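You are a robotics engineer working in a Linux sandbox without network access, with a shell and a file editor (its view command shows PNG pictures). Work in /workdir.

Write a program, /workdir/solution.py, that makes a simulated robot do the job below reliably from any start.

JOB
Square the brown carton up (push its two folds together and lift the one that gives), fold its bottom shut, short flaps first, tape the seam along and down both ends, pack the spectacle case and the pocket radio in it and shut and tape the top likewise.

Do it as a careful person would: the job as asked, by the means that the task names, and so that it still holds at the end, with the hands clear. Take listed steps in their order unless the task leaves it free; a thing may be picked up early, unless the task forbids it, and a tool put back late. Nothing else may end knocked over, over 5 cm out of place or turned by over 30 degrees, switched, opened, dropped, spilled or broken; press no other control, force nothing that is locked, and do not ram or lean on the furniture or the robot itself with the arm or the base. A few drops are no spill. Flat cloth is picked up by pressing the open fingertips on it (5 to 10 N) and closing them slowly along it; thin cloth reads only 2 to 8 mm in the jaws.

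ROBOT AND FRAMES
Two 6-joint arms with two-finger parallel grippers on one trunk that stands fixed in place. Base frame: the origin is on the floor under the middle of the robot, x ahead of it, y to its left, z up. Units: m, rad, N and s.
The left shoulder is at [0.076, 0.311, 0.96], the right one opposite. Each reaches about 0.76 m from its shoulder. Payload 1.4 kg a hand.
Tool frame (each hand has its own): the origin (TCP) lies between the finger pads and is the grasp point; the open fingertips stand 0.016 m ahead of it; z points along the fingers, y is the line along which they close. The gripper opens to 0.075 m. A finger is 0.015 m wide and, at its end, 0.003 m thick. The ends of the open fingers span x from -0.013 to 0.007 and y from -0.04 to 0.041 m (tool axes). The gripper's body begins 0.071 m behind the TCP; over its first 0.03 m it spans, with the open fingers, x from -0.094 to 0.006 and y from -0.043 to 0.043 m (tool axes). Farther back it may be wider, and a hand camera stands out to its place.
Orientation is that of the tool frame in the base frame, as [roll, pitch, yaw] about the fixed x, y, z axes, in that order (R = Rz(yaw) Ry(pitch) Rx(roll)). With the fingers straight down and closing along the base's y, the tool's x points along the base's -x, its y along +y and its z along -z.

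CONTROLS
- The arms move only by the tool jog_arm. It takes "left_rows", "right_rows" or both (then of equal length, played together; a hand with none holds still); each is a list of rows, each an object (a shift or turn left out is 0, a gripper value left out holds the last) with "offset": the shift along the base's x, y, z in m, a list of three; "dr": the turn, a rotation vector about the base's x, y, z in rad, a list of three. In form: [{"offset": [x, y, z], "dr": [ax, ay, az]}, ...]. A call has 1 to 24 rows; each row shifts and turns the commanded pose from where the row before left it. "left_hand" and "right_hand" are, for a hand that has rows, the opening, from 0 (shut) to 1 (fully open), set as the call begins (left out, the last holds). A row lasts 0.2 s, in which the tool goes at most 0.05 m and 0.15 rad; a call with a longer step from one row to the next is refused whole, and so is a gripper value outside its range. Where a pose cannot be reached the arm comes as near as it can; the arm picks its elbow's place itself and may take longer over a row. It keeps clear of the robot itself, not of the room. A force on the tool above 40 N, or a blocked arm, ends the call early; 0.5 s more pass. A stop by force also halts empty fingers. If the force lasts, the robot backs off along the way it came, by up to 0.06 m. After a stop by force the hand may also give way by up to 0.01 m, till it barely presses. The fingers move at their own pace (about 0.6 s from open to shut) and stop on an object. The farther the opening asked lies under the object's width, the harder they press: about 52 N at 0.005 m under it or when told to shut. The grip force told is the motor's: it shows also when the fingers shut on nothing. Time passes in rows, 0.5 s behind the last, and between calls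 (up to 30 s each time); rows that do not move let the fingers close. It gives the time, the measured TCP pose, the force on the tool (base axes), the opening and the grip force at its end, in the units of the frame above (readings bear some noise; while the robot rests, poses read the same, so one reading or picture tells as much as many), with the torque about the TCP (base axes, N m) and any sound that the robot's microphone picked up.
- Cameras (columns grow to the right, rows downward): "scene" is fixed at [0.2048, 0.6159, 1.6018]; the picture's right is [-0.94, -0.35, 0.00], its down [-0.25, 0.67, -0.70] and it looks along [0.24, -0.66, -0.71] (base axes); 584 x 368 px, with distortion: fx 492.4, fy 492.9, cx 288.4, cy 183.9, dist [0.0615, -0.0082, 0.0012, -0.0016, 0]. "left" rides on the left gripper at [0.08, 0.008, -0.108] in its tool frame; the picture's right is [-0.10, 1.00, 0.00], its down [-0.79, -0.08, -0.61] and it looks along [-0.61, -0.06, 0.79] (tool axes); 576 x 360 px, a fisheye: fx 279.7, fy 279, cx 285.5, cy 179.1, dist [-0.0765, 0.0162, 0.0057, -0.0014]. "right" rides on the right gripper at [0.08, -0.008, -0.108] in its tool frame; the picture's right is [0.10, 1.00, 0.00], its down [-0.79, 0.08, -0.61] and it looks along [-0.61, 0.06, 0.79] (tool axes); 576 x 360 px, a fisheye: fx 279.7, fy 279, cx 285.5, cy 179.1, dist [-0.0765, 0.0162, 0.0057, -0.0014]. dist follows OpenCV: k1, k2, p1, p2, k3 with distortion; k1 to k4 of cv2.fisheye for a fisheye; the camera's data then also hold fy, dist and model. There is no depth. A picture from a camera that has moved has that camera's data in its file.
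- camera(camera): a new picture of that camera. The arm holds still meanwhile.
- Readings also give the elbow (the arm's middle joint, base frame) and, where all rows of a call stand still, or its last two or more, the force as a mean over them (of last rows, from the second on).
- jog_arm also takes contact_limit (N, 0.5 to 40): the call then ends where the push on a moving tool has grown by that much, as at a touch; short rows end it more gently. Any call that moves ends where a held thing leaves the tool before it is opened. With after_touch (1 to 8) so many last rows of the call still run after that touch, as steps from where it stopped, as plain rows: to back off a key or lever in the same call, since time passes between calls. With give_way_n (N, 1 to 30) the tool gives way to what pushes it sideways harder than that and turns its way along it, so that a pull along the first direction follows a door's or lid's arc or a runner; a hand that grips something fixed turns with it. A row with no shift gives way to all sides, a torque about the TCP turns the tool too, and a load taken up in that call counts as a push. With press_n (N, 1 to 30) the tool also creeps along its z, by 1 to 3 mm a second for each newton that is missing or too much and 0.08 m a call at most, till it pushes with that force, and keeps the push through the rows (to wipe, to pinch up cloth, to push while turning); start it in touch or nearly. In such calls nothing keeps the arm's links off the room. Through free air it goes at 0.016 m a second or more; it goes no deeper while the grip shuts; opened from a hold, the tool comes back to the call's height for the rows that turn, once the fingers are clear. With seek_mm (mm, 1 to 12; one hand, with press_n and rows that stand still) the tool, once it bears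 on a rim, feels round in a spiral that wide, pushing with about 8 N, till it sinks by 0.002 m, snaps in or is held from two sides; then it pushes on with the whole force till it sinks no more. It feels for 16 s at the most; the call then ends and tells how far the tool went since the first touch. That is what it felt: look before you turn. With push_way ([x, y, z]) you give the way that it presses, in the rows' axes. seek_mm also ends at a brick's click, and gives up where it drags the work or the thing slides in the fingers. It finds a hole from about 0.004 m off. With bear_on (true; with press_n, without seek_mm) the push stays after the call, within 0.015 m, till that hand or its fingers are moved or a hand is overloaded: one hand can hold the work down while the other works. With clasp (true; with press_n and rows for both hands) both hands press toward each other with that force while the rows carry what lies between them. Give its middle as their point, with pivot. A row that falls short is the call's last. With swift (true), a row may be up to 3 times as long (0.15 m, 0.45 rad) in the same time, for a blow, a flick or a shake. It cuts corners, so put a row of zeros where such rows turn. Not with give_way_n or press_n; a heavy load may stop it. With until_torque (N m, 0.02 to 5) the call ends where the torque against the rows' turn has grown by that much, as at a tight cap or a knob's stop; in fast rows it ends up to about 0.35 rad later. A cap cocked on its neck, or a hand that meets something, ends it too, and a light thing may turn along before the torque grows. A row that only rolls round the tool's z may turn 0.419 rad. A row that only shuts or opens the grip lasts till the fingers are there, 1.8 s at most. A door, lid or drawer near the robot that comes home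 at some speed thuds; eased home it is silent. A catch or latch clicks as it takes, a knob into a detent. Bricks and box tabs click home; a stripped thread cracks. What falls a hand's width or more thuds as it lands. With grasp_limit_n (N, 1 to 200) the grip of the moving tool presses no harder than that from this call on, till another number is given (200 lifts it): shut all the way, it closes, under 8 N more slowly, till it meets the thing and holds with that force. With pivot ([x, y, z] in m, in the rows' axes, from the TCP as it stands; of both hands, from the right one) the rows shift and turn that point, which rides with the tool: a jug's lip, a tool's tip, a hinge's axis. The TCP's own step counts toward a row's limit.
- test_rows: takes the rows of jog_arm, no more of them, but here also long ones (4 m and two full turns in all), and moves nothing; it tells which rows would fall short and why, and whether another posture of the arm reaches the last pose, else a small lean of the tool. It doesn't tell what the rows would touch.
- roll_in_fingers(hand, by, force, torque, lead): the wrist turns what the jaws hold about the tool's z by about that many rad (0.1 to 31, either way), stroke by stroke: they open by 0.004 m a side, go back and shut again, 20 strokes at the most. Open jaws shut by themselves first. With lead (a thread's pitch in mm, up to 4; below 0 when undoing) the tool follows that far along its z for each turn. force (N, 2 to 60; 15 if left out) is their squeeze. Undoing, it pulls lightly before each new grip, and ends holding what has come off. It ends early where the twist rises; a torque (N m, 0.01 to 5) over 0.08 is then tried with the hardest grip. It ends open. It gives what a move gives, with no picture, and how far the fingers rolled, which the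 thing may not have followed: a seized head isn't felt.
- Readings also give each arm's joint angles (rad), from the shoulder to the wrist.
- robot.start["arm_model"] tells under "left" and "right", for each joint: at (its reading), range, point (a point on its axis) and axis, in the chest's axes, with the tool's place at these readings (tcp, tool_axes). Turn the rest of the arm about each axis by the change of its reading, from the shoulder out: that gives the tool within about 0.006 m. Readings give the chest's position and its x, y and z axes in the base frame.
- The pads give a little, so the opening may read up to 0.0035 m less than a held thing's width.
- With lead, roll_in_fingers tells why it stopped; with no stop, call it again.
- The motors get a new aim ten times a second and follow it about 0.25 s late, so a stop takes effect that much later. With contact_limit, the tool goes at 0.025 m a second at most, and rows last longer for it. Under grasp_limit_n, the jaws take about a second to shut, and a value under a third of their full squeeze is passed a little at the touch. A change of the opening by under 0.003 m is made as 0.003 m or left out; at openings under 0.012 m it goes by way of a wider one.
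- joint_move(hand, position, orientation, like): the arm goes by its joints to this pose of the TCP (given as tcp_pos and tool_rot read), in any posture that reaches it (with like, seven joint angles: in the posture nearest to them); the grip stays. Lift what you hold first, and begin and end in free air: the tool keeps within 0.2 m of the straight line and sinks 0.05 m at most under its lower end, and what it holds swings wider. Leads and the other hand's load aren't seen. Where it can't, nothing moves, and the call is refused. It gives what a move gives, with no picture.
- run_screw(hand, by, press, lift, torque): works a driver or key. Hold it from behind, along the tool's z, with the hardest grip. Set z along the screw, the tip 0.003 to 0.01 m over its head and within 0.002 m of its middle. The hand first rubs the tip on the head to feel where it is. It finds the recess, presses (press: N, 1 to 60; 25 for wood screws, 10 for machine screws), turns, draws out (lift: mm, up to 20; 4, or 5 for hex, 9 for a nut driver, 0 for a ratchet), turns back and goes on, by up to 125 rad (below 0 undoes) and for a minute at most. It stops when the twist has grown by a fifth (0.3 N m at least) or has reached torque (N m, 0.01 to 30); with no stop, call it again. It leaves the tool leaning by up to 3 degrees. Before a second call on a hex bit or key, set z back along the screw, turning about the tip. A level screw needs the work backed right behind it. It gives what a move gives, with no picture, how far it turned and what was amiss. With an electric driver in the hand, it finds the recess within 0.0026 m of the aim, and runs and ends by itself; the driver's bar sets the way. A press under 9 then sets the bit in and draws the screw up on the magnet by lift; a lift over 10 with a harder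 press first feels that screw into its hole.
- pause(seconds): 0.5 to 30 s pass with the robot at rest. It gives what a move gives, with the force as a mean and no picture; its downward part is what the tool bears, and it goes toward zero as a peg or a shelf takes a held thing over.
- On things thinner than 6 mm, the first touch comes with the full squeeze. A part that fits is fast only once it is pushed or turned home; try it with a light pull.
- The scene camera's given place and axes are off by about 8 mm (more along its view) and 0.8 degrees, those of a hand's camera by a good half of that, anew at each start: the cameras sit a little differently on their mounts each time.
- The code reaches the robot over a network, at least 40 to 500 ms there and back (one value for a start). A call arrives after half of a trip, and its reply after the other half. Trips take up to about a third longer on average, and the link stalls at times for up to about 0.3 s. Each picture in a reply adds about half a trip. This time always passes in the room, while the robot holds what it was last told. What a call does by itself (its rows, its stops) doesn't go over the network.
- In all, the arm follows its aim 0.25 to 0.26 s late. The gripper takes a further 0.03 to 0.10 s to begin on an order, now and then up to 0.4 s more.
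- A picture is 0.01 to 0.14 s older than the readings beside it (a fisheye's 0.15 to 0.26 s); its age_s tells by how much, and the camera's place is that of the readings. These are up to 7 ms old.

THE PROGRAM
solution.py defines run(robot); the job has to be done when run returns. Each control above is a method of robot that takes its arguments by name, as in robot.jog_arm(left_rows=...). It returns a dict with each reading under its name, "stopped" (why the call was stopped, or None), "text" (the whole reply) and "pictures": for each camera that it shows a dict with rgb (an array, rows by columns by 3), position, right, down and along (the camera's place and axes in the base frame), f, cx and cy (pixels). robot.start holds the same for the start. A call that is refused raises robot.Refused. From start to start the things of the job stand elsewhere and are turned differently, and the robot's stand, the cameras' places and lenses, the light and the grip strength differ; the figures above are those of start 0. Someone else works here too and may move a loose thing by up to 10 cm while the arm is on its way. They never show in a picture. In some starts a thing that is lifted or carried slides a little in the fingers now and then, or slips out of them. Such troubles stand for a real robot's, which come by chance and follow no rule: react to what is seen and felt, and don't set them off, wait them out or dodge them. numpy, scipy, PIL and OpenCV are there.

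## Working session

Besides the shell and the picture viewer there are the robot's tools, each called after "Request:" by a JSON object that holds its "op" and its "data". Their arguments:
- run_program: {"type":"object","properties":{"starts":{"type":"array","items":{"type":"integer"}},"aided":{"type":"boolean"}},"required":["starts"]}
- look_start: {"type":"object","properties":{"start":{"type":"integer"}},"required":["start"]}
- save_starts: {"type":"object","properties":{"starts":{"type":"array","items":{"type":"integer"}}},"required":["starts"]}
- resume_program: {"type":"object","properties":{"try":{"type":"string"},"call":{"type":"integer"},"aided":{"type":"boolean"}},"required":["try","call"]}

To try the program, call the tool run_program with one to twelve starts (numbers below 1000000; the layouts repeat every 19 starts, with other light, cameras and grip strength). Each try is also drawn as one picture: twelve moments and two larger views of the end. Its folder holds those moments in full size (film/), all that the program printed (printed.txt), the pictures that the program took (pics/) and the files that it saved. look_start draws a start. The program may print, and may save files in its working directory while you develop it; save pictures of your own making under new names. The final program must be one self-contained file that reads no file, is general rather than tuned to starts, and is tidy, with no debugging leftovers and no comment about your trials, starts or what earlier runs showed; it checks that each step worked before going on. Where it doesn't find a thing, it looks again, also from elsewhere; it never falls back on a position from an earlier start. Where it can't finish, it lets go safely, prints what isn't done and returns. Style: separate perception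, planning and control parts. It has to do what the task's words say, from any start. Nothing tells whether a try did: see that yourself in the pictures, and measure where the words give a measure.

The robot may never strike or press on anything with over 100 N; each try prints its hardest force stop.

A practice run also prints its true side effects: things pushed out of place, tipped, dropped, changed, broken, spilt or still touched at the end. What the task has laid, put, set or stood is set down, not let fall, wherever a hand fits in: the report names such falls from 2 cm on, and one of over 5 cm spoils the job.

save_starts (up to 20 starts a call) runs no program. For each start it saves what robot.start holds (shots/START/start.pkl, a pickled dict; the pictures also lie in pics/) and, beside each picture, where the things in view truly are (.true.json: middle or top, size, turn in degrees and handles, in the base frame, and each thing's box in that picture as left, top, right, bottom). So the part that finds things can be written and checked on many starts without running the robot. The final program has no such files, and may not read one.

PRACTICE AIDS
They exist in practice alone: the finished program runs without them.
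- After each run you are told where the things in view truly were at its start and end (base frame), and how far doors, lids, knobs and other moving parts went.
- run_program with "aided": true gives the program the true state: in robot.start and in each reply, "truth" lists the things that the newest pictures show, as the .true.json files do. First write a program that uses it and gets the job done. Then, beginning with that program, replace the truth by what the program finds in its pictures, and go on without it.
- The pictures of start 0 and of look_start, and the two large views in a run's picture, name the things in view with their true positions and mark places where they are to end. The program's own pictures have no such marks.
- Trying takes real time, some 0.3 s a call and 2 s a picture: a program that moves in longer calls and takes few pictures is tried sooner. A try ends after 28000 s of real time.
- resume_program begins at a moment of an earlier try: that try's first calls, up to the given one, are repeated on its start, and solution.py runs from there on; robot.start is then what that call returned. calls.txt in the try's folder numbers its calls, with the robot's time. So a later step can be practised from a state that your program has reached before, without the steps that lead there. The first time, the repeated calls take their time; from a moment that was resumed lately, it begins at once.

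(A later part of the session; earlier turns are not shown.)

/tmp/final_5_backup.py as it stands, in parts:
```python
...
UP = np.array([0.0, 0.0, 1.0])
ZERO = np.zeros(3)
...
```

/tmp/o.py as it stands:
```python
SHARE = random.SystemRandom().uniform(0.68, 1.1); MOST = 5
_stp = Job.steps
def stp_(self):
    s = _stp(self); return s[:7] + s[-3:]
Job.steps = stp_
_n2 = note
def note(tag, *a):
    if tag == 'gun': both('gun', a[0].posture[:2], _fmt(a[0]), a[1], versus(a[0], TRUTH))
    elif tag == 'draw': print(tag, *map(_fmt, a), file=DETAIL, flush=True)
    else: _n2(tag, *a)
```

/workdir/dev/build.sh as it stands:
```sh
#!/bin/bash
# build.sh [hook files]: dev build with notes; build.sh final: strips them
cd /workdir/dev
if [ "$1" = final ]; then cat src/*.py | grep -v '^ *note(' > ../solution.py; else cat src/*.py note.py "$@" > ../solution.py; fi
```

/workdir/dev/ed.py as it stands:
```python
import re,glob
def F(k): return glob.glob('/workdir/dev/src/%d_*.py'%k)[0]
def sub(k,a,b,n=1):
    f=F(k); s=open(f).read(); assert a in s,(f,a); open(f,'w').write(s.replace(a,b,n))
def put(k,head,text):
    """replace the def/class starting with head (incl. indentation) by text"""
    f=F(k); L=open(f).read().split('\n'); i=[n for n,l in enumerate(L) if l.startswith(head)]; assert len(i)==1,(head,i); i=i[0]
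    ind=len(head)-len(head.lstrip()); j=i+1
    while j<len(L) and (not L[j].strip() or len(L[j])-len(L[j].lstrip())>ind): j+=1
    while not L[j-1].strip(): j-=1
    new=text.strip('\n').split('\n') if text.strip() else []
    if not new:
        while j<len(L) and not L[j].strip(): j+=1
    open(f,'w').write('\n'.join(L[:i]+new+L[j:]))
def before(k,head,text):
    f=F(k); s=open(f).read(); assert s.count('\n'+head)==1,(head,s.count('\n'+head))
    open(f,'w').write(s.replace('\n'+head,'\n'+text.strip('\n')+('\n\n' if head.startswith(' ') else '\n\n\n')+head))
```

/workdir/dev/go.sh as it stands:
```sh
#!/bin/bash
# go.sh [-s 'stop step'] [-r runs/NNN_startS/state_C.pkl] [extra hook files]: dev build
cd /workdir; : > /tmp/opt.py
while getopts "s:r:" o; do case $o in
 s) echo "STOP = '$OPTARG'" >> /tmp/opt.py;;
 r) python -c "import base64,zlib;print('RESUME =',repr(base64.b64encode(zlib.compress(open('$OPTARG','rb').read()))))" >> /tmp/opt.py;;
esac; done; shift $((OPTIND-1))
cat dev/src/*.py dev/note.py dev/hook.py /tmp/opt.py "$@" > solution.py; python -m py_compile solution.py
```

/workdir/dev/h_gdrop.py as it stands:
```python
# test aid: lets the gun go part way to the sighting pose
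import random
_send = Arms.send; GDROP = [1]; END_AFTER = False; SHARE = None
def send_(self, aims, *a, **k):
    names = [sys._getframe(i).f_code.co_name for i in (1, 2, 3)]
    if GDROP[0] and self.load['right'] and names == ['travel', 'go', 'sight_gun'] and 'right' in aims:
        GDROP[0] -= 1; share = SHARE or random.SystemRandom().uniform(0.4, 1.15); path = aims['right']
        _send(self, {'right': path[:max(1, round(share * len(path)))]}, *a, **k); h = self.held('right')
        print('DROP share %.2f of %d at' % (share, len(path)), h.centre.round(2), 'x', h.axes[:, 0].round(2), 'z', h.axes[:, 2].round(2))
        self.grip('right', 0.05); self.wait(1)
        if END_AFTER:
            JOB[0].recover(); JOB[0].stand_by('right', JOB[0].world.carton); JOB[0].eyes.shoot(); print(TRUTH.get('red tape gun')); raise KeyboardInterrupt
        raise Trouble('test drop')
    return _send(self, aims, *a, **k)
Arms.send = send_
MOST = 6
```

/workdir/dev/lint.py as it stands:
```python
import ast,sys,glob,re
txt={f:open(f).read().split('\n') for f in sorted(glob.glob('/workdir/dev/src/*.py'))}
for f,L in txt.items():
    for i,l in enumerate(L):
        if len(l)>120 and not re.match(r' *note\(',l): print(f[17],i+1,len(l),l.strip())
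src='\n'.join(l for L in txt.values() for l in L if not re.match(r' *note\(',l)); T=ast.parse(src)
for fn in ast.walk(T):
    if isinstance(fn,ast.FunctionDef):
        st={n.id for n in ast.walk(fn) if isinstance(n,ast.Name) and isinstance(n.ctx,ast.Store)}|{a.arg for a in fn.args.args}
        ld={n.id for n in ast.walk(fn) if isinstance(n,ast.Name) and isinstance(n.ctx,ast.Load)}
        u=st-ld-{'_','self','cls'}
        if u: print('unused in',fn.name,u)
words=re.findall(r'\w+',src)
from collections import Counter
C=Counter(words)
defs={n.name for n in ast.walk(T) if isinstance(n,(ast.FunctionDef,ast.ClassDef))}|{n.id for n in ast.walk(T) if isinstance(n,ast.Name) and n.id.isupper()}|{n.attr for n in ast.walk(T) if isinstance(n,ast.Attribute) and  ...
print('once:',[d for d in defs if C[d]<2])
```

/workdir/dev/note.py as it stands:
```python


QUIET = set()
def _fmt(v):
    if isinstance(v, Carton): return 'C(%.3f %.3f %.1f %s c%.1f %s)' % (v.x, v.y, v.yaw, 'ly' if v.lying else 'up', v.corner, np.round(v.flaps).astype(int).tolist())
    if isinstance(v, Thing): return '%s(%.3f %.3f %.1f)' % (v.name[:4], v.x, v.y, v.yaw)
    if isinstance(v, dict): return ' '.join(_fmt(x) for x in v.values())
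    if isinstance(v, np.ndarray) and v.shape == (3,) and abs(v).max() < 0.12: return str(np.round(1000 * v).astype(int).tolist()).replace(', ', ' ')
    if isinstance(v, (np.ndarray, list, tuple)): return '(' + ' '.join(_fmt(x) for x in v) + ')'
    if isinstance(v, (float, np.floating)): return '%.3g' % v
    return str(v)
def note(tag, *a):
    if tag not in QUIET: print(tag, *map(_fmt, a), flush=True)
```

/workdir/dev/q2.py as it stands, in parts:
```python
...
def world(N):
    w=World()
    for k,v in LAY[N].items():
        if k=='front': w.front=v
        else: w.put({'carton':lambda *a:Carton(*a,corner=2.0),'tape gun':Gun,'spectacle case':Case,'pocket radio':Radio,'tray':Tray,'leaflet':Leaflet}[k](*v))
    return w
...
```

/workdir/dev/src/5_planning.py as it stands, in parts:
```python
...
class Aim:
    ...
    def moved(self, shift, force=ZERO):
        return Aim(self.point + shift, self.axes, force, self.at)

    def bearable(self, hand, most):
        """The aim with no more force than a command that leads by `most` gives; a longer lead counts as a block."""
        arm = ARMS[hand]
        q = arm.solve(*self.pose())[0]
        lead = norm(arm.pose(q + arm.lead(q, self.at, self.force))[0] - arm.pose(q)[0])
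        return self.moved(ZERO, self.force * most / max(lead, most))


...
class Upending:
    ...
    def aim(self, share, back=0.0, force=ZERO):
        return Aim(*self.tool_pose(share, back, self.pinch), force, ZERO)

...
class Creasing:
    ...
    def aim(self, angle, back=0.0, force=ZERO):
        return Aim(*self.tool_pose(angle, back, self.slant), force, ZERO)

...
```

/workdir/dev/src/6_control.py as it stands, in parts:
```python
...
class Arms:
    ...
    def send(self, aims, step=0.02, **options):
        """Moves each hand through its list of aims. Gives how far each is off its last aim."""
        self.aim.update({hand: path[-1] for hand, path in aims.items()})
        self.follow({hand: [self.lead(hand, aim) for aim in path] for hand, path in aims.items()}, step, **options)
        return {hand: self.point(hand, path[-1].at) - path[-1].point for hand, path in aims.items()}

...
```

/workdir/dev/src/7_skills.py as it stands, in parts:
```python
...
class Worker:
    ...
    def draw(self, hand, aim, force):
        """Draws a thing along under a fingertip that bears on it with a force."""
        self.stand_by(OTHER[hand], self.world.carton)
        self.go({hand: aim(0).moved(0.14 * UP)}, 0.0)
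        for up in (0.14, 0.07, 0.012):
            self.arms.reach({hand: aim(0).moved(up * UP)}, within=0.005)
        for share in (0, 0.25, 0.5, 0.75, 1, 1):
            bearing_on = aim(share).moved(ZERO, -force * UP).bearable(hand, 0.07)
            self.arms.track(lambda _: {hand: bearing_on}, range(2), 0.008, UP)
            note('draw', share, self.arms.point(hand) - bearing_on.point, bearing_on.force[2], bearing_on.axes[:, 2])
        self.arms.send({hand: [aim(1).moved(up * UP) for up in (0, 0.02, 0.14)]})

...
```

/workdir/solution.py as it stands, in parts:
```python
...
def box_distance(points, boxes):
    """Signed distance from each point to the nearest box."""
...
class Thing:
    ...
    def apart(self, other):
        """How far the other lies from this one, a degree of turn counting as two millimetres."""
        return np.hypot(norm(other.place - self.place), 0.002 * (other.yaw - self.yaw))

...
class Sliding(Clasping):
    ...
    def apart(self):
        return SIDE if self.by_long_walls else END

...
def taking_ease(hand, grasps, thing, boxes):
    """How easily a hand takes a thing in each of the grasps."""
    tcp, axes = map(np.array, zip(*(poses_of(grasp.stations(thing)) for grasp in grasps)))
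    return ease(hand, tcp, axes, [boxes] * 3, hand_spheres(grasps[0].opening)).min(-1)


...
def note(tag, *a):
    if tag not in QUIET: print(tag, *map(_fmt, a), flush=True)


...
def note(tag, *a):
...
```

```bash
cd /workdir; sed -n 144,162p runs/157_start16/detail.txt | cut -c1-260; grep -E "^ *(28[5-9]|29[0-5])\b" runs/157_start16/calls.txt | cut -c1-300; ls runs/157_start16/film runs/157_start16/pics | tr '\n' ' ' | cut -c1-1800; grep -n "def attitude" -A32 dev/src/5_planning.py; sed -n 1,150p dev/src/6_control.py
```

```text
#272 TROUBLE ['seal', 'tape', 'sight_gun', 'go', 'travel', 'send_']
  #279 look ok 0.81/4.7 C(0.465 -0.106 -31.1 up c88.2 [95, 88, 53, 52]) ERR 15 -1 z0.856 y-0.7 t90 c=87 b:94/95/52/52 t:1/-0/-/-0
  #283 look ok 0.00/8.5,0.00/50.5,0.00/22.3,0.00/17.1 0.72/6.9,0.24/7.6,0.00/7.0,0.00/6.9 tape(0.802 -0.364 96.3) ERR 23 2 z0.764 y-0.7 t0 
  #287 look ok 0.73/7.2 0.73/7.2 tape(0.801 -0.366 96.3) ERR 22 0 z0.764 y-0.7 t0 
gun (0, 0) tape(0.801 -0.366 96.3) -2.38 ERR 22 0 z0.764 y-0.7 t0 
place reaching_place 0.649 (0.491 -0.531 96.3) -6.18
attitude right 1.17 (6.87 10.3 -8.46) 
  #293 STOP stopped in row 12 (right hand): the arm was blocked (hand on something outside); the commanded pose is now the measured one []
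  #293 lead right 0.088 ['draw', 'track', 'sweep', 'send_'] [-0.    0.01 -0.   -0.   -0.   -0.01]
#293 TROUBLE ['seal', 'retrieve_gun', 'park_gun', 'move_gun', 'gun_in_reach', 'draw_gun', 'draw', 'send_', 'follow_', 'jog', 'move']
  #302 look ok 0.90/5.2 C(0.466 -0.108 -30.2 up c88.6 [95, 88, 54, 51]) ERR 17 -4 z0.856 y0.2 t90 c=87 b:94/95/52/52 t:1/-0/1/-0
  #306 look ok 0.77/6.2 0.77/6.2 tape(0.796 -0.366 96.3) ERR 17 -0 z0.764 y-0.7 t0 
gun (0, 0) tape(0.796 -0.366 96.3) -2.25 ERR 17 -0 z0.764 y-0.7 t0 
place reaching_place 0.648 (0.489 -0.538 96.3) -6.05
attitude right 1.21 (7.87 10 -12.2) 
  #314 STOP stopped in row 12 (right hand): the arm was blocked (hand on something outside); the commanded pose is now the measured one []
  #314 lead right 0.082 ['draw', 'track', 'sweep', 'send_'] [-0.    0.01 -0.    0.    0.01 -0.01]
#314 TROUBLE ['seal', 'retrieve_gun', 'park_gun', 'move_gun', 'gun_in_reach', 'draw_gun', 'draw', 'send_', 'follow_', 'jog', 'move']
  #323 look ok 0.91/5.1 C(0.465 -0.109 -30.6 up c88.7 [95, 88, 53, 51]) ERR 16 -5 z0.856 y-0.3 t90 c=87 b:94/-/52/52 t:1/-0/1/-0
285 464.8 s camera
286 465.0 s camera
287 465.2 s camera
288 471.6 s jog_arm
289 474.4 s jog_arm
290 475.4 s jog_arm
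291 477.1 s jog_arm
292 478.7 s jog_arm
293 482.2 s jog_arm
294 483.9 s pause
295 484.7 s joint_move
runs/157_start16/film: 00_0s.png 01_42s.png 02_73s.png 03_115s.png 04_173s.png 05_250s.png 06_324s.png 07_383s.png 08_418s.png 09_461s.png 10_515s.png 11_555s.png  runs/157_start16/pics: 000_left.json 000_left.png 000_right.json 000_right.png 000_scene.json 000_scene.png 005_left.json 005_left.png 006_right.json 006_right.png 007_scene.json 007_scene.png 011_left.json 011_left.png 012_right.json 012_right.png 013_scene.json 013_scene.png 028_left.json 028_left.png 029_right.json 029_right.png 030_scene.json 030_scene.png 032_left.json 032_left.png 033_right.json 033_right.png 034_scene.json 034_scene.png 036_left.json 036_left.png 037_right.json 037_right.png 038_scene.json 038_scene.png 045_left.json 045_left.png 046_right.json 046_right.png 047_scene.json 047_scene.png 058_left.json 058_left.png 059_right.json 059_right.png 060_scene.json 060_scene.png 066_left.json 066_left.png 067_right.json 067_right.png 068_scene.json 068_scene.png 081_left.json 081_left.png 082_right.json 082_right.png 083_scene.json 083_scene.png 088_left.json 088_left.png 089_right.json 089_right.png 090_scene.json 090_scene.png 107_left.json 107_left.png 108_right.json 108_right.png 109_scene.json 109_scene.png 115_left.json 115_left.png 116_right.json 116_right.png 117_scene.json 117_scene.png 134_left.json 134_left.png 135_right.json 135_right.png 136_scene.json 136_scene.png 142_left.json 142_left.png 143_right.json 143_right.png 144_scene.json 144_scene.png 171_left.json 171_left.png 172_right.json 172_right.png 173_scene.json 173_scene.png 193_left.json 193_left.png 194_right.json 194_right.png 195_scene.json 195_scene.png 212_left.json 212_left.png 213_right.json 213_right.png 214_scene.json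 214_scene.png 218_left.json 218_left.png 219_right.json 219_right.png 220_scene.json 220_scene.pn
139:def attitude(hand, points, shares, scenes, other=None, tilt=90, ways=None, spin=ZERO):
140-    """The easiest axes for a shut hand whose tip goes through the points, as a function of the share of the way.
141-
142-    The fingers are at most `tilt` from pointing down and, if they can, keep a hold on surfaces in the directions
143-    `ways`. On its way the hand turns by about the rotation vector `spin`. Also gives how easy it is.
144-    """
145-    points, shape = np.array(points), hand_spheres(0)
146-
147-    def rate(axes):
148-        eases = ease(hand, points - axes @ TIP, axes, scenes, shape, other)
149-        easy = overall(eases - 3 * np.maximum(cos(tilt) + axes[..., 2, 2], 0))
150-        return easy if ways is None else easy + np.clip(np.minimum(purchase(axes, ways).min(-1), 2 * easy), 0, 1)
151-
152-    def varied(seed, p, shares):
153-        turn = (p[..., None, 3:] + spin / 2) * (2 * np.clip(shares, 0, 1)[:, None] - 1)
154-        return turned(turn) @ turned(p[..., None, :3]) @ seed
155-
156-    tried = varied(ATTITUDES[:, None], np.zeros(6), shares)
157-    reached = np.argsort(-ARMS[hand].solve(points - tried @ TIP, tried)[1].min(-1))[:300]
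158-    seeds, scores, best = ATTITUDES[reached], rate(tried[reached]), []
159-    for _ in range(3):
160-        seed = seeds[np.argmax(scores)]
161-        scores[(seeds * seed).sum((1, 2)) > 2.2] = -np.inf
162-        best.append((*maximise(lambda p: rate(varied(seed, p, shares)) - (0.15 + 0.7 * norm(spin)) * norm(p[:, 3:]),
163-                               np.zeros(6), [0.2] * 3 + [0.12] * 3), seed))
164-    score, p, seed = max(best, key=lambda found: found[0])
165-    note('attitude', hand, score, np.degrees(2 * p[3:] + spin), '' if ways is None else purchase(varied(seed, p, shares), ways).min())
166-    return (lambda share: varied(seed, p, [share])[0]), score
167-
168-
169-def footing(carton, world):
170-    """How well a carton is placed: 1 if it is well on the table and clear of the other things, below 0 if it is not."""
171-    hull = carton.hull()[0]
--
357:    def attitudes(self, boxes):
358-        """Each hand's axes as a function of the share, and how easy they are."""
359-        shares, offs = (0, 0, 0.25, 0.5, 0.75, 1, 1), (0.035, 0.005, 0.005, 0.005, 0.005, 0.005, 0.035)
360-        scenes, along = [self.way(share)[2] + boxes for share in shares], np.array([*map(self.along, shares)])
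361-        axes, eases = {}, {}
362-        for hand, side in SIDES.items():
363-            points = [self.spot(hand, share, self.apart + off) for share, off in zip(shares, offs)]
364-            axes[hand], eases[hand] = attitude(hand, points, shares, scenes, ways=-side * along, spin=self.spin)
365-        return axes, min(eases.values())
366-
367-
368-@dataclass(frozen=True)
369-class Sliding(Clasping):
370-    """The carton slides to its `outcome`. An open one is taken low, where the push neither topples nor shears it."""
371-    outcome: Carton
372-    by_long_walls: bool = False
373-
374-    @property
375-    def apart(self):
376-        return SIDE if self.by_long_walls else END
377-
378-    @property
379-    def force(self):
380-        return 7.0 if self.carton.shut else 5.0
381-
382-    @property
383-    def spin(self):
384-        return np.radians(self.outcome.yaw - self.carton.yaw) * UP
385-
386-    @property
387-    def stops(self):
388-        return np.linspace(0, 1, 2 + int(self.carton.apart(self.outcome) / 0.025))[1:]
389-
# ======================================================================================================================
# Control
# ======================================================================================================================
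class Arms:
    """Drives the soft arms. Their commands lead the aims by what the wanted force, the load and friction take."""
    MOST_BIAS, MOST_LEAD = np.array([0.04, 0.04, 0.04, 0.1, 0.1, 0.1]), 0.115

    def __init__(self, robot, calibration):
        self.robot, self.calibration, self.reading = robot, calibration, robot.start
        self.command = {hand: read_pose(self.reading, hand) for hand in HANDS}
        self.aim = {hand: Aim(*self.pose(hand), at=ZERO) for hand in HANDS}
        self.bias = {hand: np.zeros(6) for hand in HANDS}
        self.load = {hand: None for hand in HANDS}
        self.sounds, self.adrift = '', set()

    def pose(self, hand):
        offsets, shift = self.calibration.offsets(hand)
        tcp, axes = ARMS[hand].pose(read_joints(self.reading, hand) + offsets)
        return tcp + shift, axes

    def point(self, hand, at=TIP):
        tcp, axes = self.pose(hand)
        return tcp + axes @ at

    def joints(self, hand):
        return ARMS[hand].solve(*self.pose(hand))[0]

    def gap(self, hand):
        return self.reading[hand + '_finger_gap']

    def grips(self, hand, grasp):
        """Whether the fingers are as far apart as in such a grasp, or a little more if the thing sits askew."""
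        return -0.006 < self.gap(hand) - grasp.width < 0.2 * grasp.width + 0.002

    def shape(self, hand, gap=0.0):
        """Spheres round the hand and what it carries, in the tool frame."""
        return self.load[hand].shape() if self.load[hand] else hand_spheres(max(gap, self.gap(hand)))

    def spheres(self, hand):
        return ARMS[hand].spheres(self.joints(hand), self.shape(hand))

    def held(self, hand):
        return self.load[hand].held(*self.pose(hand))

    def call(self, control, **arguments):
        try:
            reply = getattr(self.robot, control)(**arguments)
        except self.robot.Refused as refusal:
            raise Trouble(f'the robot refused a call: {refusal}') from None
        if 'left_tcp_pos' in reply:
            self.reading = reply
        self.sounds += str(reply.get('heard', ''))
        return reply

    def wait(self, seconds):
        self.call('pause', seconds=seconds)

    def move(self, control, **arguments):
        """A call that moves the arms. If it falls short they sag off their commands, which are then only guessed."""
        reply = self.call(control, **arguments)
        mishap = reply['stopped'] or '; '.join(f'{key}: {reply[key]}' for key in reply if 'out of reach' in key)
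        if mishap:
            self.command, self.adrift = {hand: read_pose(self.reading, hand) for hand in HANDS}, set(HANDS)
            raise Trouble(mishap)

    def set_command(self, hand, command):
        """Sets a hand's command outright; the arm goes there by its joints."""
        self.move('joint_move', hand=hand, position=command[0].tolist(), like=self.reading[hand + '_joint angles'],
                  orientation=Rotation.from_matrix(command[1]).as_euler('xyz').tolist())
        self.command[hand] = command
        self.adrift.discard(hand)

    def anchor(self, hand):
        """Replaces a command that is only guessed by the one that holds the hand at its aim, if the robot will."""
        if hand in self.adrift:
            with suppress(Trouble):
                self.set_command(hand, self.lead(hand, self.aim[hand]))

    def jog(self, rows, **options):
        """Plays rows for the hands. At their end a mere load can make an arm count as blocked; that is undone."""
        wanted = dict(self.command)
        for hand in rows:
            for row in rows[hand]:
                wanted[hand] = wanted[hand][0] + row['offset'], turned(np.array(row['dr'])) @ wanted[hand][1]
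        try:
            self.move('jog_arm', **{hand + '_rows': rows[hand] for hand in rows}, **options)
        except Trouble as stop:
            sagging = [hand for hand in rows
                       if self.load[hand] and f'row {len(rows[hand])} ({hand} hand): the arm was blocked' in str(stop)]
            if not sagging:
                raise
            self.set_command(sagging[0], wanted[sagging[0]])
            self.follow({OTHER[sagging[0]]: [wanted[OTHER[sagging[0]]]]}, 0.01)
        self.command = wanted

    def follow(self, paths, step, **options):
        """Takes the commands of the hands through their lists of poses, in rows of at most `step`."""
        rows = {hand: [] for hand in paths}
        last = {hand: self.command[hand] for hand in paths}
        for poses in zip(*paths.values()):
            moves = [(to[0] - at[0], turn_between(at[1], to[1])) for at, to in zip(last.values(), poses)]
            count = int(max(max(norm(shift) / step, norm(turn) / 0.145) for shift, turn in moves)) + 1
            for hand, (shift, turn) in zip(paths, moves):
                rows[hand] += [{'offset': (shift / count).tolist(), 'dr': (turn / count).tolist()}] * count
            last = dict(zip(paths, poses))
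        for first in range(0, max(map(len, rows.values())), 24):
            self.jog({hand: rows[hand][first:first + 24] for hand in rows}, **options)

    def lead(self, hand, aim):
        """The command that brings the tool to an aim."""
        arm, load = ARMS[hand], self.load[hand]
        offsets, shift = self.calibration.offsets(hand)
        q = arm.solve(*aim.moved(-shift).pose())[0]
        ahead = self.bias[hand] - offsets + arm.lead(q, aim.at, aim.bearable(hand, self.MOST_LEAD).force)
        if load:
            ahead = ahead + arm.lead(q, load.in_tool(load.kind.MASS_CENTRE), load.kind.WEIGHT * UP)
        return arm.pose(np.clip(q + ahead, arm.LOW + 0.01, arm.HIGH - 0.01))

    def send(self, aims, step=0.02, **options):
        """Moves each hand through its list of aims. Gives how far each is off its last aim."""
        self.aim.update({hand: path[-1] for hand, path in aims.items()})
        self.follow({hand: [self.lead(hand, aim) for aim in path] for hand, path in aims.items()}, step, **options)
        return {hand: self.point(hand, path[-1].at) - path[-1].point for hand, path in aims.items()}

    def learn(self, hand, excused=ZERO):
        """Takes most of the hand's error into its commands, but for the part that is due to what it touches."""
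        wanted = ARMS[hand].solve(*self.aim[hand].moved(excused).pose())[0]
        self.bias[hand] = np.clip(self.bias[hand] + 0.7 * (wanted - self.joints(hand)), -self.MOST_BIAS, self.MOST_BIAS)

    def sweep(self, aims_at, values, step=0.02):
        """Moves the hands through the aims that a function gives them for each of the values."""
        stations = [aims_at(value) for value in values]
        return self.send({hand: [aims[hand] for aims in stations] for hand in stations[0]}, step)

    def track(self, aims_at, values, step=0.02, feel=ZERO):
        """Sweeps and learns; in the direction `feel` the hands' places are left to what they touch."""
        errors = self.sweep(aims_at, values, step)
        for hand, error in errors.items():
            self.learn(hand, feel * (error @ feel))
        return errors

    def reach(self, aims, step=0.02, within=0.003):
        """Goes straight to one aim for each hand, in free air, and trims."""
        for _ in range(3):
            errors = self.track(lambda _: aims, range(2), step)
            if max(norm(error) for error in errors.values()) < within:
                break

    def grip(self, hand, gap, rows=5, **options):
        self.follow({hand: [self.command[hand]] * rows}, 0.01, **{hand + '_hand': gap / OPEN}, **options)
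```

```bash
cd /workdir/dev; cat > /tmp/e.py <<'EOF'
from ed import *
sub(7, """        for share in (0, 0.25, 0.5, 0.75, 1, 1):
            bearing_on = aim(share).moved(ZERO, -force * UP).bearable(hand, 0.07)
""", """        self.arms.send({hand: [aim(0).moved(ZERO, -2 * UP)]}, 0.008)
        for share in (0, 0.2, 0.4, 0.6, 0.8, 1, 1):
            bearing_on = aim(share).moved(ZERO, -force * UP).bearable(hand, 0.06)
""")
EOF
PYTHONPATH=. python /tmp/e.py; cd ..; echo "SHARE = 0.87" > /tmp/o2.py; dev/go.sh -r runs/157_start16/state_256.pkl dev/h_gdrop.py /tmp/o.py /tmp/o2.py; grep -n "RESUME" dev/hook.py | head
```

```text
5:CALL = [0]; NO = [0]; TRUTH = {}; SHOTS = []; LOG = []; STOP = None; RESUME = None; JOB = [None]
107:    if RESUME:
108:        S = pickle.loads(zlib.decompress(base64.b64decode(RESUME))); CALL[0] = S['call']
```

Request:
{"op": "resume_program", "data": {"try": "157_start16", "call": 256, "aided": true}}

```text
start 16: the program ran to its end; ended at 1360 s after 589 calls; force stops 0; side effects: none; picture: runs/158_start16/film.png
truly, at the start (base frame, m): brown carton middle [0.479, -0.096, 0.737], turned -99.0 degrees; spectacle case middle [0.522, 0.183, 0.757], turned 2.0 degrees; brown carton inside top [0.44, -0.09, 0.813], turned -99.0 degrees; pocket radio middle [0.604, 0.184, 0.77], turned 88.0 degrees; brown carton right bottom flap middle [0.372, -0.267, 0.739], turned to -0.0 degrees (shut 90.0, open 0.0); red tape gun middle [0.503, -0.55, 0.764], turned 22.0 degrees; brown carton back bottom flap middle [0.374, -0.232, 0.746], turned to 0.0 degrees (shut 90.0, open 0.0); brown carton back wall middle [0.457, -0.244, 0.746], turned to 178.0 degrees (shut 90.0, open 0.0); brown carton back top flap middle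 [0.54, -0.257, 0.746], turned to 0.0 degrees (shut 90.0, open 0.0)
truly, at the end (base frame, m): brown carton middle [0.532, -0.022, 0.782], turned -38.0 degrees; red tape gun middle [0.509, -0.552, 0.764], turned 22.0 degrees; brown carton back top flap middle [0.461, -0.113, 0.828], turned to 90.2 degrees (shut 90.0, open 0.0); brown carton front top flap middle [0.509, -0.052, 0.828], turned to 90.0 degrees (shut 90.0, open 0.0); brown carton left top flap middle [0.426, -0.038, 0.82], turned to 95.8 degrees (shut 90.0, open 0.0); brown carton left wall middle [0.396, -0.014, 0.782], turned to 90.4 degrees (shut 90.0, open 0.0); brown carton back wall middle [0.437, -0.143, 0.782], turned to 89.6 degrees (shut 90.0, open 0.0); brown carton back bottom flap middle [0.461, -0.113, 0.737], turned to 90.0 degrees (shut 90.0, open 0.0); brown carton front bottom flap middle [0.509, -0.052, 0.737], turned to 90.0 degrees (shut 90.0, open 0.0); lost property tray middle [0.572, 0.179, 0.742], turned 2.0 degrees
truly, parts that move: brown carton right bottom flap turns from 90 (shut) to 0 (open) degrees: -0 at the start, -0 to 156.9 on the way, 89.7 at the end; brown carton back bottom flap turns from 90 (shut) to 0 (open) degrees: 0 at the start, -9.4 to 90.2 on the way, 90 at the end; brown carton back wall turns from 90 (shut) to 0 (open) degrees: 178 at the start, 45 to 178 on the way, 89.6 at the end; brown carton back top flap turns from 90 (shut) to 0 (open) degrees: 0 at the start, -1.7 to 90.3 on the way, 90.2 at the end; brown carton left bottom flap turns from 90 (shut) to 0 (open) degrees: 0 at the start, 0 to 156.8 on the way, 89.7 at the end; brown carton front bottom flap turns from 90 (shut) to 0 (open) degrees: 0 at the start, -3.2 to 90.4 on the way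, 90 at the end; brown carton left wall turns from 90 (shut) to 0 (open) degrees: 2 at the start, 2 to 135 on the way, 90.4 at the end; brown carton left top flap turns from 90 (shut) to 0 (open) degrees: 0 at the start, 0 to 159 on the way, 95.8 at the end
#256 taping the b DROP share 0.87 of 30 at [ 0.65 -0.28  1.16] x [-0.06 -0.05 -1.  ] z [-0.78 -0.63  0.08]
  #271 heard thud
#272 TROUBLE ['seal', 'tape', 'sight_gun', 'go', 'travel', 'send_']
Trouble: test drop.
  #283 look NO 0.00/8.1,0.00/10.0,0.00/10.4,0.00/8.3 0.00/5.9,0.32/8.9,0.38/9.0,0.00/8.1 tape(0.651 -0.283 -71.1) ERR -172 56 z0.764 y-50.1 t0 
gun (0, 0) tape(0.839 -0.343 -200.7) -6.16 ERR 17 -4 z0.764 y0.3 t0 
gun (0, 0) tape(0.549 -0.458 -240.8) 0.51 ERR 11 -8 z0.764 y0.2 t0 
load 0.666 [-5 0 7] (1.01 -1.44 0.0989)
taped TTTTTTTTTTT
#411 turning the  #502 packing the  #534 packing the  #567 folding the  #696 taping the t load 0.736 [-12 -3 2] (3.4 -2.59 0.208)
taped TTTTTTTTTTT
#772 putting the  gun (0, 0) tape(0.500 -0.486 58.9) 0.55 ERR 21 -4 z0.764 y-0.1 t0 
#797 putting the  gun (0, 0) tape(0.464 -0.602 23.1) 0.55 ERR 19 -7 z0.764 y1.1 t0 
#823 putting the  #843 taking the h The carton is packed and taped.
end #845 t=1360 cpu=90
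```

```bash
cd /workdir; dev/build.sh final; python -m py_compile solution.py; python dev/lint.py; awk 'length>120{print FILENAME": "FNR": "length}' solution.py; grep -n -i -E "note\(|truth|open\(|pickle|debug|TODO" solution.py; wc solution.py; sed -n 1,40p solution.py
```

```text
5 729 121 clear = min(box_distance(way, boxes).min() / 0.06, (there.x - world.front - 0.02) / 0.04, (there.y + 0.7) / 0.05)
once: []
solution.py: 1727: 121
  3049  17959 154977 solution.py
"""Squares up a flat carton, tapes its bottom shut, packs it and tapes its top shut, with two arms.

Lengths are in metres, forces in newtons; angles are in degrees unless they belong to a joint or a rotation vector.
The parts, in order: geometry, the robot's model, the things' models, perception, planning, control, skills, the job.
"""
from collections import namedtuple
from contextlib import suppress
from copy import copy
from dataclasses import dataclass, field, replace
from itertools import pairwise

import cv2
import numpy as np
from scipy.spatial.transform import Rotation


class Trouble(Exception):
    """A step did not come out as it should."""


# ======================================================================================================================
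# Geometry
# ======================================================================================================================
UP = np.array([0.0, 0.0, 1.0])
ZERO = np.zeros(3)
TABLE = 0.735
Box = namedtuple('Box', 'centre axes half')


def norm(v):
    return np.linalg.norm(v, axis=-1)


def unit(v):
    return np.asarray(v, float) / (norm(v)[..., None] + 1e-12)


def cos(degrees):
    return np.cos(np.radians(degrees))
```

```bash
cd /workdir/dev; cat > /tmp/e.py <<'EOF'
from ed import *
sub(5, """        clear = min(box_distance(way, boxes).min() / 0.06, (there.x - world.front - 0.02) / 0.04, (there.y + 0.7) / 0.05)
        return min(taking_ease('right', grasps, there, boxes).max(), clear, 1) - there.apart(gun)
""", """        on_table = min((there.x - world.front - 0.02) / 0.04, (there.y + 0.7) / 0.05)
        clear = min(box_distance(way, boxes).min() / 0.06, on_table)
        return min(taking_ease('right', grasps, there, boxes).max(), clear, 1) - there.apart(gun)
""")
EOF
PYTHONPATH=. python /tmp/e.py; cd ..; dev/build.sh final; python -m py_compile solution.py && python dev/lint.py; awk 'length>120' solution.py | wc -l; grep -c "note(" solution.py; cp solution.py dev/final_6.py; cp -r dev/src dev/src_final6; python -c "import solution; print(solution.run)"
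```

```text
once: []
0
0
<function run at 0x7f2fdf691260>
```

Request:
{"op": "run_program", "data": {"starts": [1073,1074,1075,1076,1077,1078,1079,1080,1081,1082,1083,1084]}}

```text
start 1073: the program ran to its end; ended at 1138 s after 699 calls; force stops 0; side effects: none; picture: runs/159_start1073/film.png
truly, at the start (base frame, m): brown carton middle [0.42, -0.101, 0.737], turned -86.0 degrees; spectacle case middle [0.501, 0.217, 0.757], turned 129.0 degrees; brown carton inside top [0.381, -0.104, 0.813], turned -86.0 degrees; pocket radio middle [0.452, 0.283, 0.77], turned -145.0 degrees; brown carton front bottom flap middle [0.336, -0.107, 0.737], turned to 0.0 degrees (shut 90.0, open 0.0); brown carton left bottom flap middle [0.338, -0.072, 0.743], turned to 0.0 degrees (shut 90.0, open 0.0); brown carton back bottom flap middle [0.347, -0.257, 0.746], turned to 0.0 degrees (shut 90.0, open 0.0); brown carton left wall middle [0.418, -0.066, 0.743], turned to 2.0 degrees (shut 90.0, open 0.0); brown carton back wall middle [0.43, -0.251, 0.746], turned to 178.0 degrees (shut 90.0, open 0.0); brown carton left top flap middle [0.497, -0.061, 0.743], turned to 0.0 degrees (shut 90.0, open 0.0); brown carton front top flap middle [0.504, -0.096, 0.737], turned to 0.0 degrees (shut 90.0, open 0.0); brown carton back top flap middle [0.514, -0.245, 0.746], turned to 0.0 degrees (shut 90.0, open 0.0); lost property tray middle [0.477, 0.249, 0.742], turned 127.0 degrees; carton leaflet middle [0.723, -0.155, 0.868], turned -104.0 degrees
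truly, at the end (base frame, m): brown carton middle [0.522, -0.046, 0.782], turned -42.0 degrees; brown carton back top flap middle [0.444, -0.131, 0.828], turned to 90.3 degrees (shut 90.0, open 0.0); brown carton left top flap middle [0.415, -0.053, 0.818], turned to 99.4 degrees (shut 90.0, open 0.0); brown carton back wall middle [0.418, -0.159, 0.782], turned to 89.7 degrees (shut 90.0, open 0.0); brown carton left wall middle [0.387, -0.027, 0.782], turned to 90.3 degrees (shut 90.0, open 0.0); brown carton front top flap middle [0.496, -0.074, 0.828], turned to 90.3 degrees (shut 90.0, open 0.0); brown carton right top flap middle [0.525, -0.152, 0.824], turned to 90.0 degrees (shut 90.0, open 0.0); lost property tray middle [0.478, 0.249, 0.742], turned 127.0 degrees; carton leaflet middle [0.723, -0.155, 0.868], turned -104.0 degrees
truly, parts that move: brown carton front bottom flap turns from 90 (shut) to 0 (open) degrees: 0 at the start, -2.2 to 90.4 on the way, 90 at the end; brown carton left bottom flap turns from 90 (shut) to 0 (open) degrees: 0 at the start, 0 to 161.2 on the way, 89.7 at the end; brown carton back bottom flap turns from 90 (shut) to 0 (open) degrees: 0 at the start, -9.1 to 90.1 on the way, 90 at the end; brown carton left wall turns from 90 (shut) to 0 (open) degrees: 2 at the start, 2 to 135 on the way, 90.3 at the end; brown carton back wall turns from 90 (shut) to 0 (open) degrees: 178 at the start, 45 to 178 on the way, 89.7 at the end; brown carton left top flap turns from 90 (shut) to 0 (open) degrees: 0 at the start, 0 to 164.3 on the way, 99.4 at the end; brown carton front top flap turns from 90 (shut) to 0 (open) degrees: 0 at the start, -4.9 to 90.3 on the way, 90.3 at the end; brown carton back top flap turns from 90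 (shut) to 0 (open) degrees: 0 at the start, -1 to 90.3 on the way, 90.3 at the end
The carton is packed and taped.

start 1074: the program ran to its end; ended at 406 s after 250 calls; force stops 0; side effects: carton back bottom is still touched; picture: runs/159_start1074/film.png
truly, at the start (base frame, m): brown carton middle [0.413, -0.128, 0.737], turned -108.0 degrees; spectacle case middle [0.457, 0.122, 0.757], turned 118.0 degrees; brown carton inside top [0.375, -0.116, 0.813], turned -108.0 degrees; pocket radio middle [0.42, 0.196, 0.77], turned -156.0 degrees; brown carton front bottom flap middle [0.333, -0.102, 0.737], turned to 0.0 degrees (shut 90.0, open 0.0); brown carton left bottom flap middle [0.347, -0.07, 0.743], turned to 0.0 degrees (shut 90.0, open 0.0); brown carton left wall middle [0.424, -0.094, 0.743], turned to 2.0 degrees (shut 90.0, open 0.0); brown carton back bottom flap middle [0.288, -0.245, 0.746], turned to 0.0 degrees (shut 90.0, open 0.0); brown carton back wall middle [0.368, -0.27, 0.746], turned to 178.0 degrees (shut 90.0, open 0.0); brown carton right bottom flap middle [0.281, -0.28, 0.739], turned to -0.0 degrees (shut 90.0, open 0.0); brown carton left top flap middle [0.5, -0.118, 0.743], turned to 0.0 degrees (shut 90.0, open 0.0); brown carton front top flap middle [0.493, -0.153, 0.737], turned to 0.0 degrees (shut 90.0, open 0.0); brown carton right wall middle [0.357, -0.304, 0.739], turned to 2.0 degrees (shut 90.0, open 0.0); brown carton back top flap middle [0.447, -0.296, 0.746], turned to 0.0 degrees (shut 90.0, open 0.0); brown carton right top flap middle [0.433, -0.328, 0.739], turned to -0.0 degrees (shut 90.0, open 0.0); lost property tray middle [0.439, 0.158, 0.742], turned 116.0 degrees
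truly, at the end (base frame, m): brown carton middle [0.283, -0.217, 0.863], turned -17.0 degrees; spectacle case middle [0.456, 0.132, 0.757], turned 115.0 degrees; brown carton inside top [0.306, -0.143, 0.899], turned -17.0 degrees; pocket radio middle [0.421, 0.203, 0.77], turned -157.0 degrees; brown carton back bottom flap middle [0.371, -0.087, 0.94], turned to -0.4 degrees (shut 90.0, open 0.0); brown carton left bottom flap middle [0.221, -0.117, 0.94], turned to 1.1 degrees (shut 90.0, open 0.0); brown carton front bottom flap middle [0.283, -0.215, 0.947], turned to -1.3 degrees (shut 90.0, open 0.0); brown carton back wall middle [0.37, -0.091, 0.856], turned to 107.6 degrees (shut 90.0, open 0.0); brown carton left wall middle [0.22, -0.12, 0.86], turned to 72.4 degrees (shut 90.0, open 0.0); brown carton right bottom flap middle [0.433, -0.185, 0.94], turned to 1.3 degrees (shut 90.0, open 0.0); brown carton right wall middle [0.433, -0.188, 0.86], turned to 72.4 degrees (shut 90.0, open 0.0); brown carton left top flap middle [0.219, -0.124, 0.78], turned to 0.0 degrees (shut 90.0, open 0.0); brown carton back top flap middle [0.368, -0.095, 0.773], turned to 0.5 degrees (shut 90.0, open 0.0); brown carton front top flap middle [0.281, -0.221, 0.779], turned to 0.0 degrees (shut 90.0, open 0.0); brown carton right top flap middle [0.431, -0.192, 0.78], turned to -0.0 degrees (shut 90.0, open 0.0); lost property tray middle [0.439, 0.165, 0.742], turned 114.0 degrees
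truly, parts that move: brown carton front bottom flap turns from 90 (shut) to 0 (open) degrees: 0 at the start, -1.6 to 0 on the way, -1.3 at the end; brown carton left bottom flap turns from 90 (shut) to 0 (open) degrees: 0 at the start, 0 to 11.6 on the way, 1.1 at the end; brown carton left wall turns from 90 (shut) to 0 (open) degrees: 2 at the start, 2 to 135 on the way, 72.4 at the end; brown carton back bottom flap turns from 90 (shut) to 0 (open) degrees: 0 at the start, -8.7 to 0.1 on the way, -0.4 at the end; brown carton back wall turns from 90 (shut) to 0 (open) degrees: 178 at the start, 45 to 178 on the way, 107.6 at the end; brown carton right bottom flap turns from 90 (shut) to 0 (open) degrees: -0 at the start, -0 to 11.3 on the way, 1.3 at the end; brown carton left top flap turns from 90 (shut) to 0 (open) degrees: 0 at the start, 0 to 0 on the way, 0 at the end; brown carton front top flap turns from 90 (shut) to 0 (open) degrees: 0 at the start, -0.5 to 1.4 on the way, 0 at the end
Trouble: a flap does not fold.
Trouble: the carton is not to be seen as it should be.
Trouble: the carton is not to be seen as it should be.
Trouble: the carton is not to be seen as it should be.
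Trouble: the carton is not to be seen as it should be.
Trouble: the carton is not to be seen as it should be.
Not done: folding the bottom shut; laying the tape gun ready; taping the bottom; turning the carton over; packing the spectacle case; packing the pocket radio; folding the top shut; taping the top; putting the tape gun back; putting the tray back; taking the hands clear.

start 1075: the program ran to its end; ended at 1128 s after 701 calls; force stops 0; side effects: none; picture: runs/159_start1075/film.png
truly, at the start (base frame, m): brown carton middle [0.494, -0.051, 0.737], turned -87.0 degrees; spectacle case middle [0.577, 0.24, 0.757], turned 114.0 degrees; brown carton inside top [0.455, -0.053, 0.813], turned -87.0 degrees; pocket radio middle [0.546, 0.316, 0.77], turned -160.0 degrees; brown carton back bottom flap middle [0.418, -0.205, 0.746], turned to 0.0 degrees (shut 90.0, open 0.0); red tape gun middle [0.56, -0.484, 0.764], turned 4.0 degrees; brown carton back wall middle [0.502, -0.201, 0.746], turned to 178.0 degrees (shut 90.0, open 0.0)
truly, at the end (base frame, m): brown carton middle [0.541, -0.02, 0.782], turned -36.0 degrees; red tape gun middle [0.565, -0.487, 0.764], turned 5.0 degrees; brown carton back wall middle [0.451, -0.144, 0.782], turned to 89.6 degrees (shut 90.0, open 0.0); brown carton back top flap middle [0.473, -0.113, 0.828], turned to 90.2 degrees (shut 90.0, open 0.0)
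truly, parts that move: brown carton back bottom flap turns from 90 (shut) to 0 (open) degrees: 0 at the start, -8.8 to 90.2 on the way, 90 at the end; brown carton back wall turns from 90 (shut) to 0 (open) degrees: 178 at the start, 45 to 178 on the way, 89.6 at the end; brown carton left bottom flap turns from 90 (shut) to 0 (open) degrees: 0 at the start, 0 to 158.7 on the way, 89.7 at the end; brown carton front bottom flap turns from 90 (shut) to 0 (open) degrees: 0 at the start, -2.3 to 90.5 on the way, 90 at the end; brown carton left wall turns from 90 (shut) to 0 (open) degrees: 2 at the start, 2 to 135 on the way, 90.4 at the end; brown carton left top flap turns from 90 (shut) to 0 (open) degrees: 0 at the start, 0 to 163.5 on the way, 98.9 at the end; brown carton front top flap turns from 90 (shut) to 0 (open) degrees: 0 at the start, -7.7 to 90.2 on the way, 90.2 at the end; brown carton back top flap turns from 90 (shut) to 0 (open) degrees: 0 at the start, -1.4 to 90.3 on the way, 90.2 at the end
The carton is packed and taped.

start 1076: the program ran to its end; ended at 1366 s after 766 calls; force stops 0; side effects: none; picture: runs/159_start1076/film.png
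truly, at the start (base frame, m): brown carton middle [0.532, -0.202, 0.737], turned -92.0 degrees; spectacle case middle [0.5, 0.057, 0.757], turned 117.0 degrees; brown carton inside top [0.492, -0.2, 0.813], turned -92.0 degrees; pocket radio middle [0.465, 0.131, 0.77], turned -157.0 degrees; brown carton front bottom flap middle [0.448, -0.198, 0.737], turned to 0.0 degrees (shut 90.0, open 0.0); brown carton left bottom flap middle [0.454, -0.163, 0.743], turned to 0.0 degrees (shut 90.0, open 0.0); brown carton back bottom flap middle [0.442, -0.348, 0.746], turned to 0.0 degrees (shut 90.0, open 0.0); brown carton left wall middle [0.533, -0.167, 0.743], turned to 2.0 degrees (shut 90.0, open 0.0); brown carton back wall middle [0.526, -0.351, 0.746], turned to 178.0 degrees (shut 90.0, open 0.0); brown carton left top flap middle [0.613, -0.17, 0.743], turned to 0.0 degrees (shut 90.0, open 0.0); brown carton front top flap middle [0.616, -0.205, 0.737], turned to 0.0 degrees (shut 90.0, open 0.0); brown carton back top flap middle [0.61, -0.355, 0.746], turned to 0.0 degrees (shut 90.0, open 0.0); lost property tray middle [0.483, 0.093, 0.742], turned 115.0 degrees
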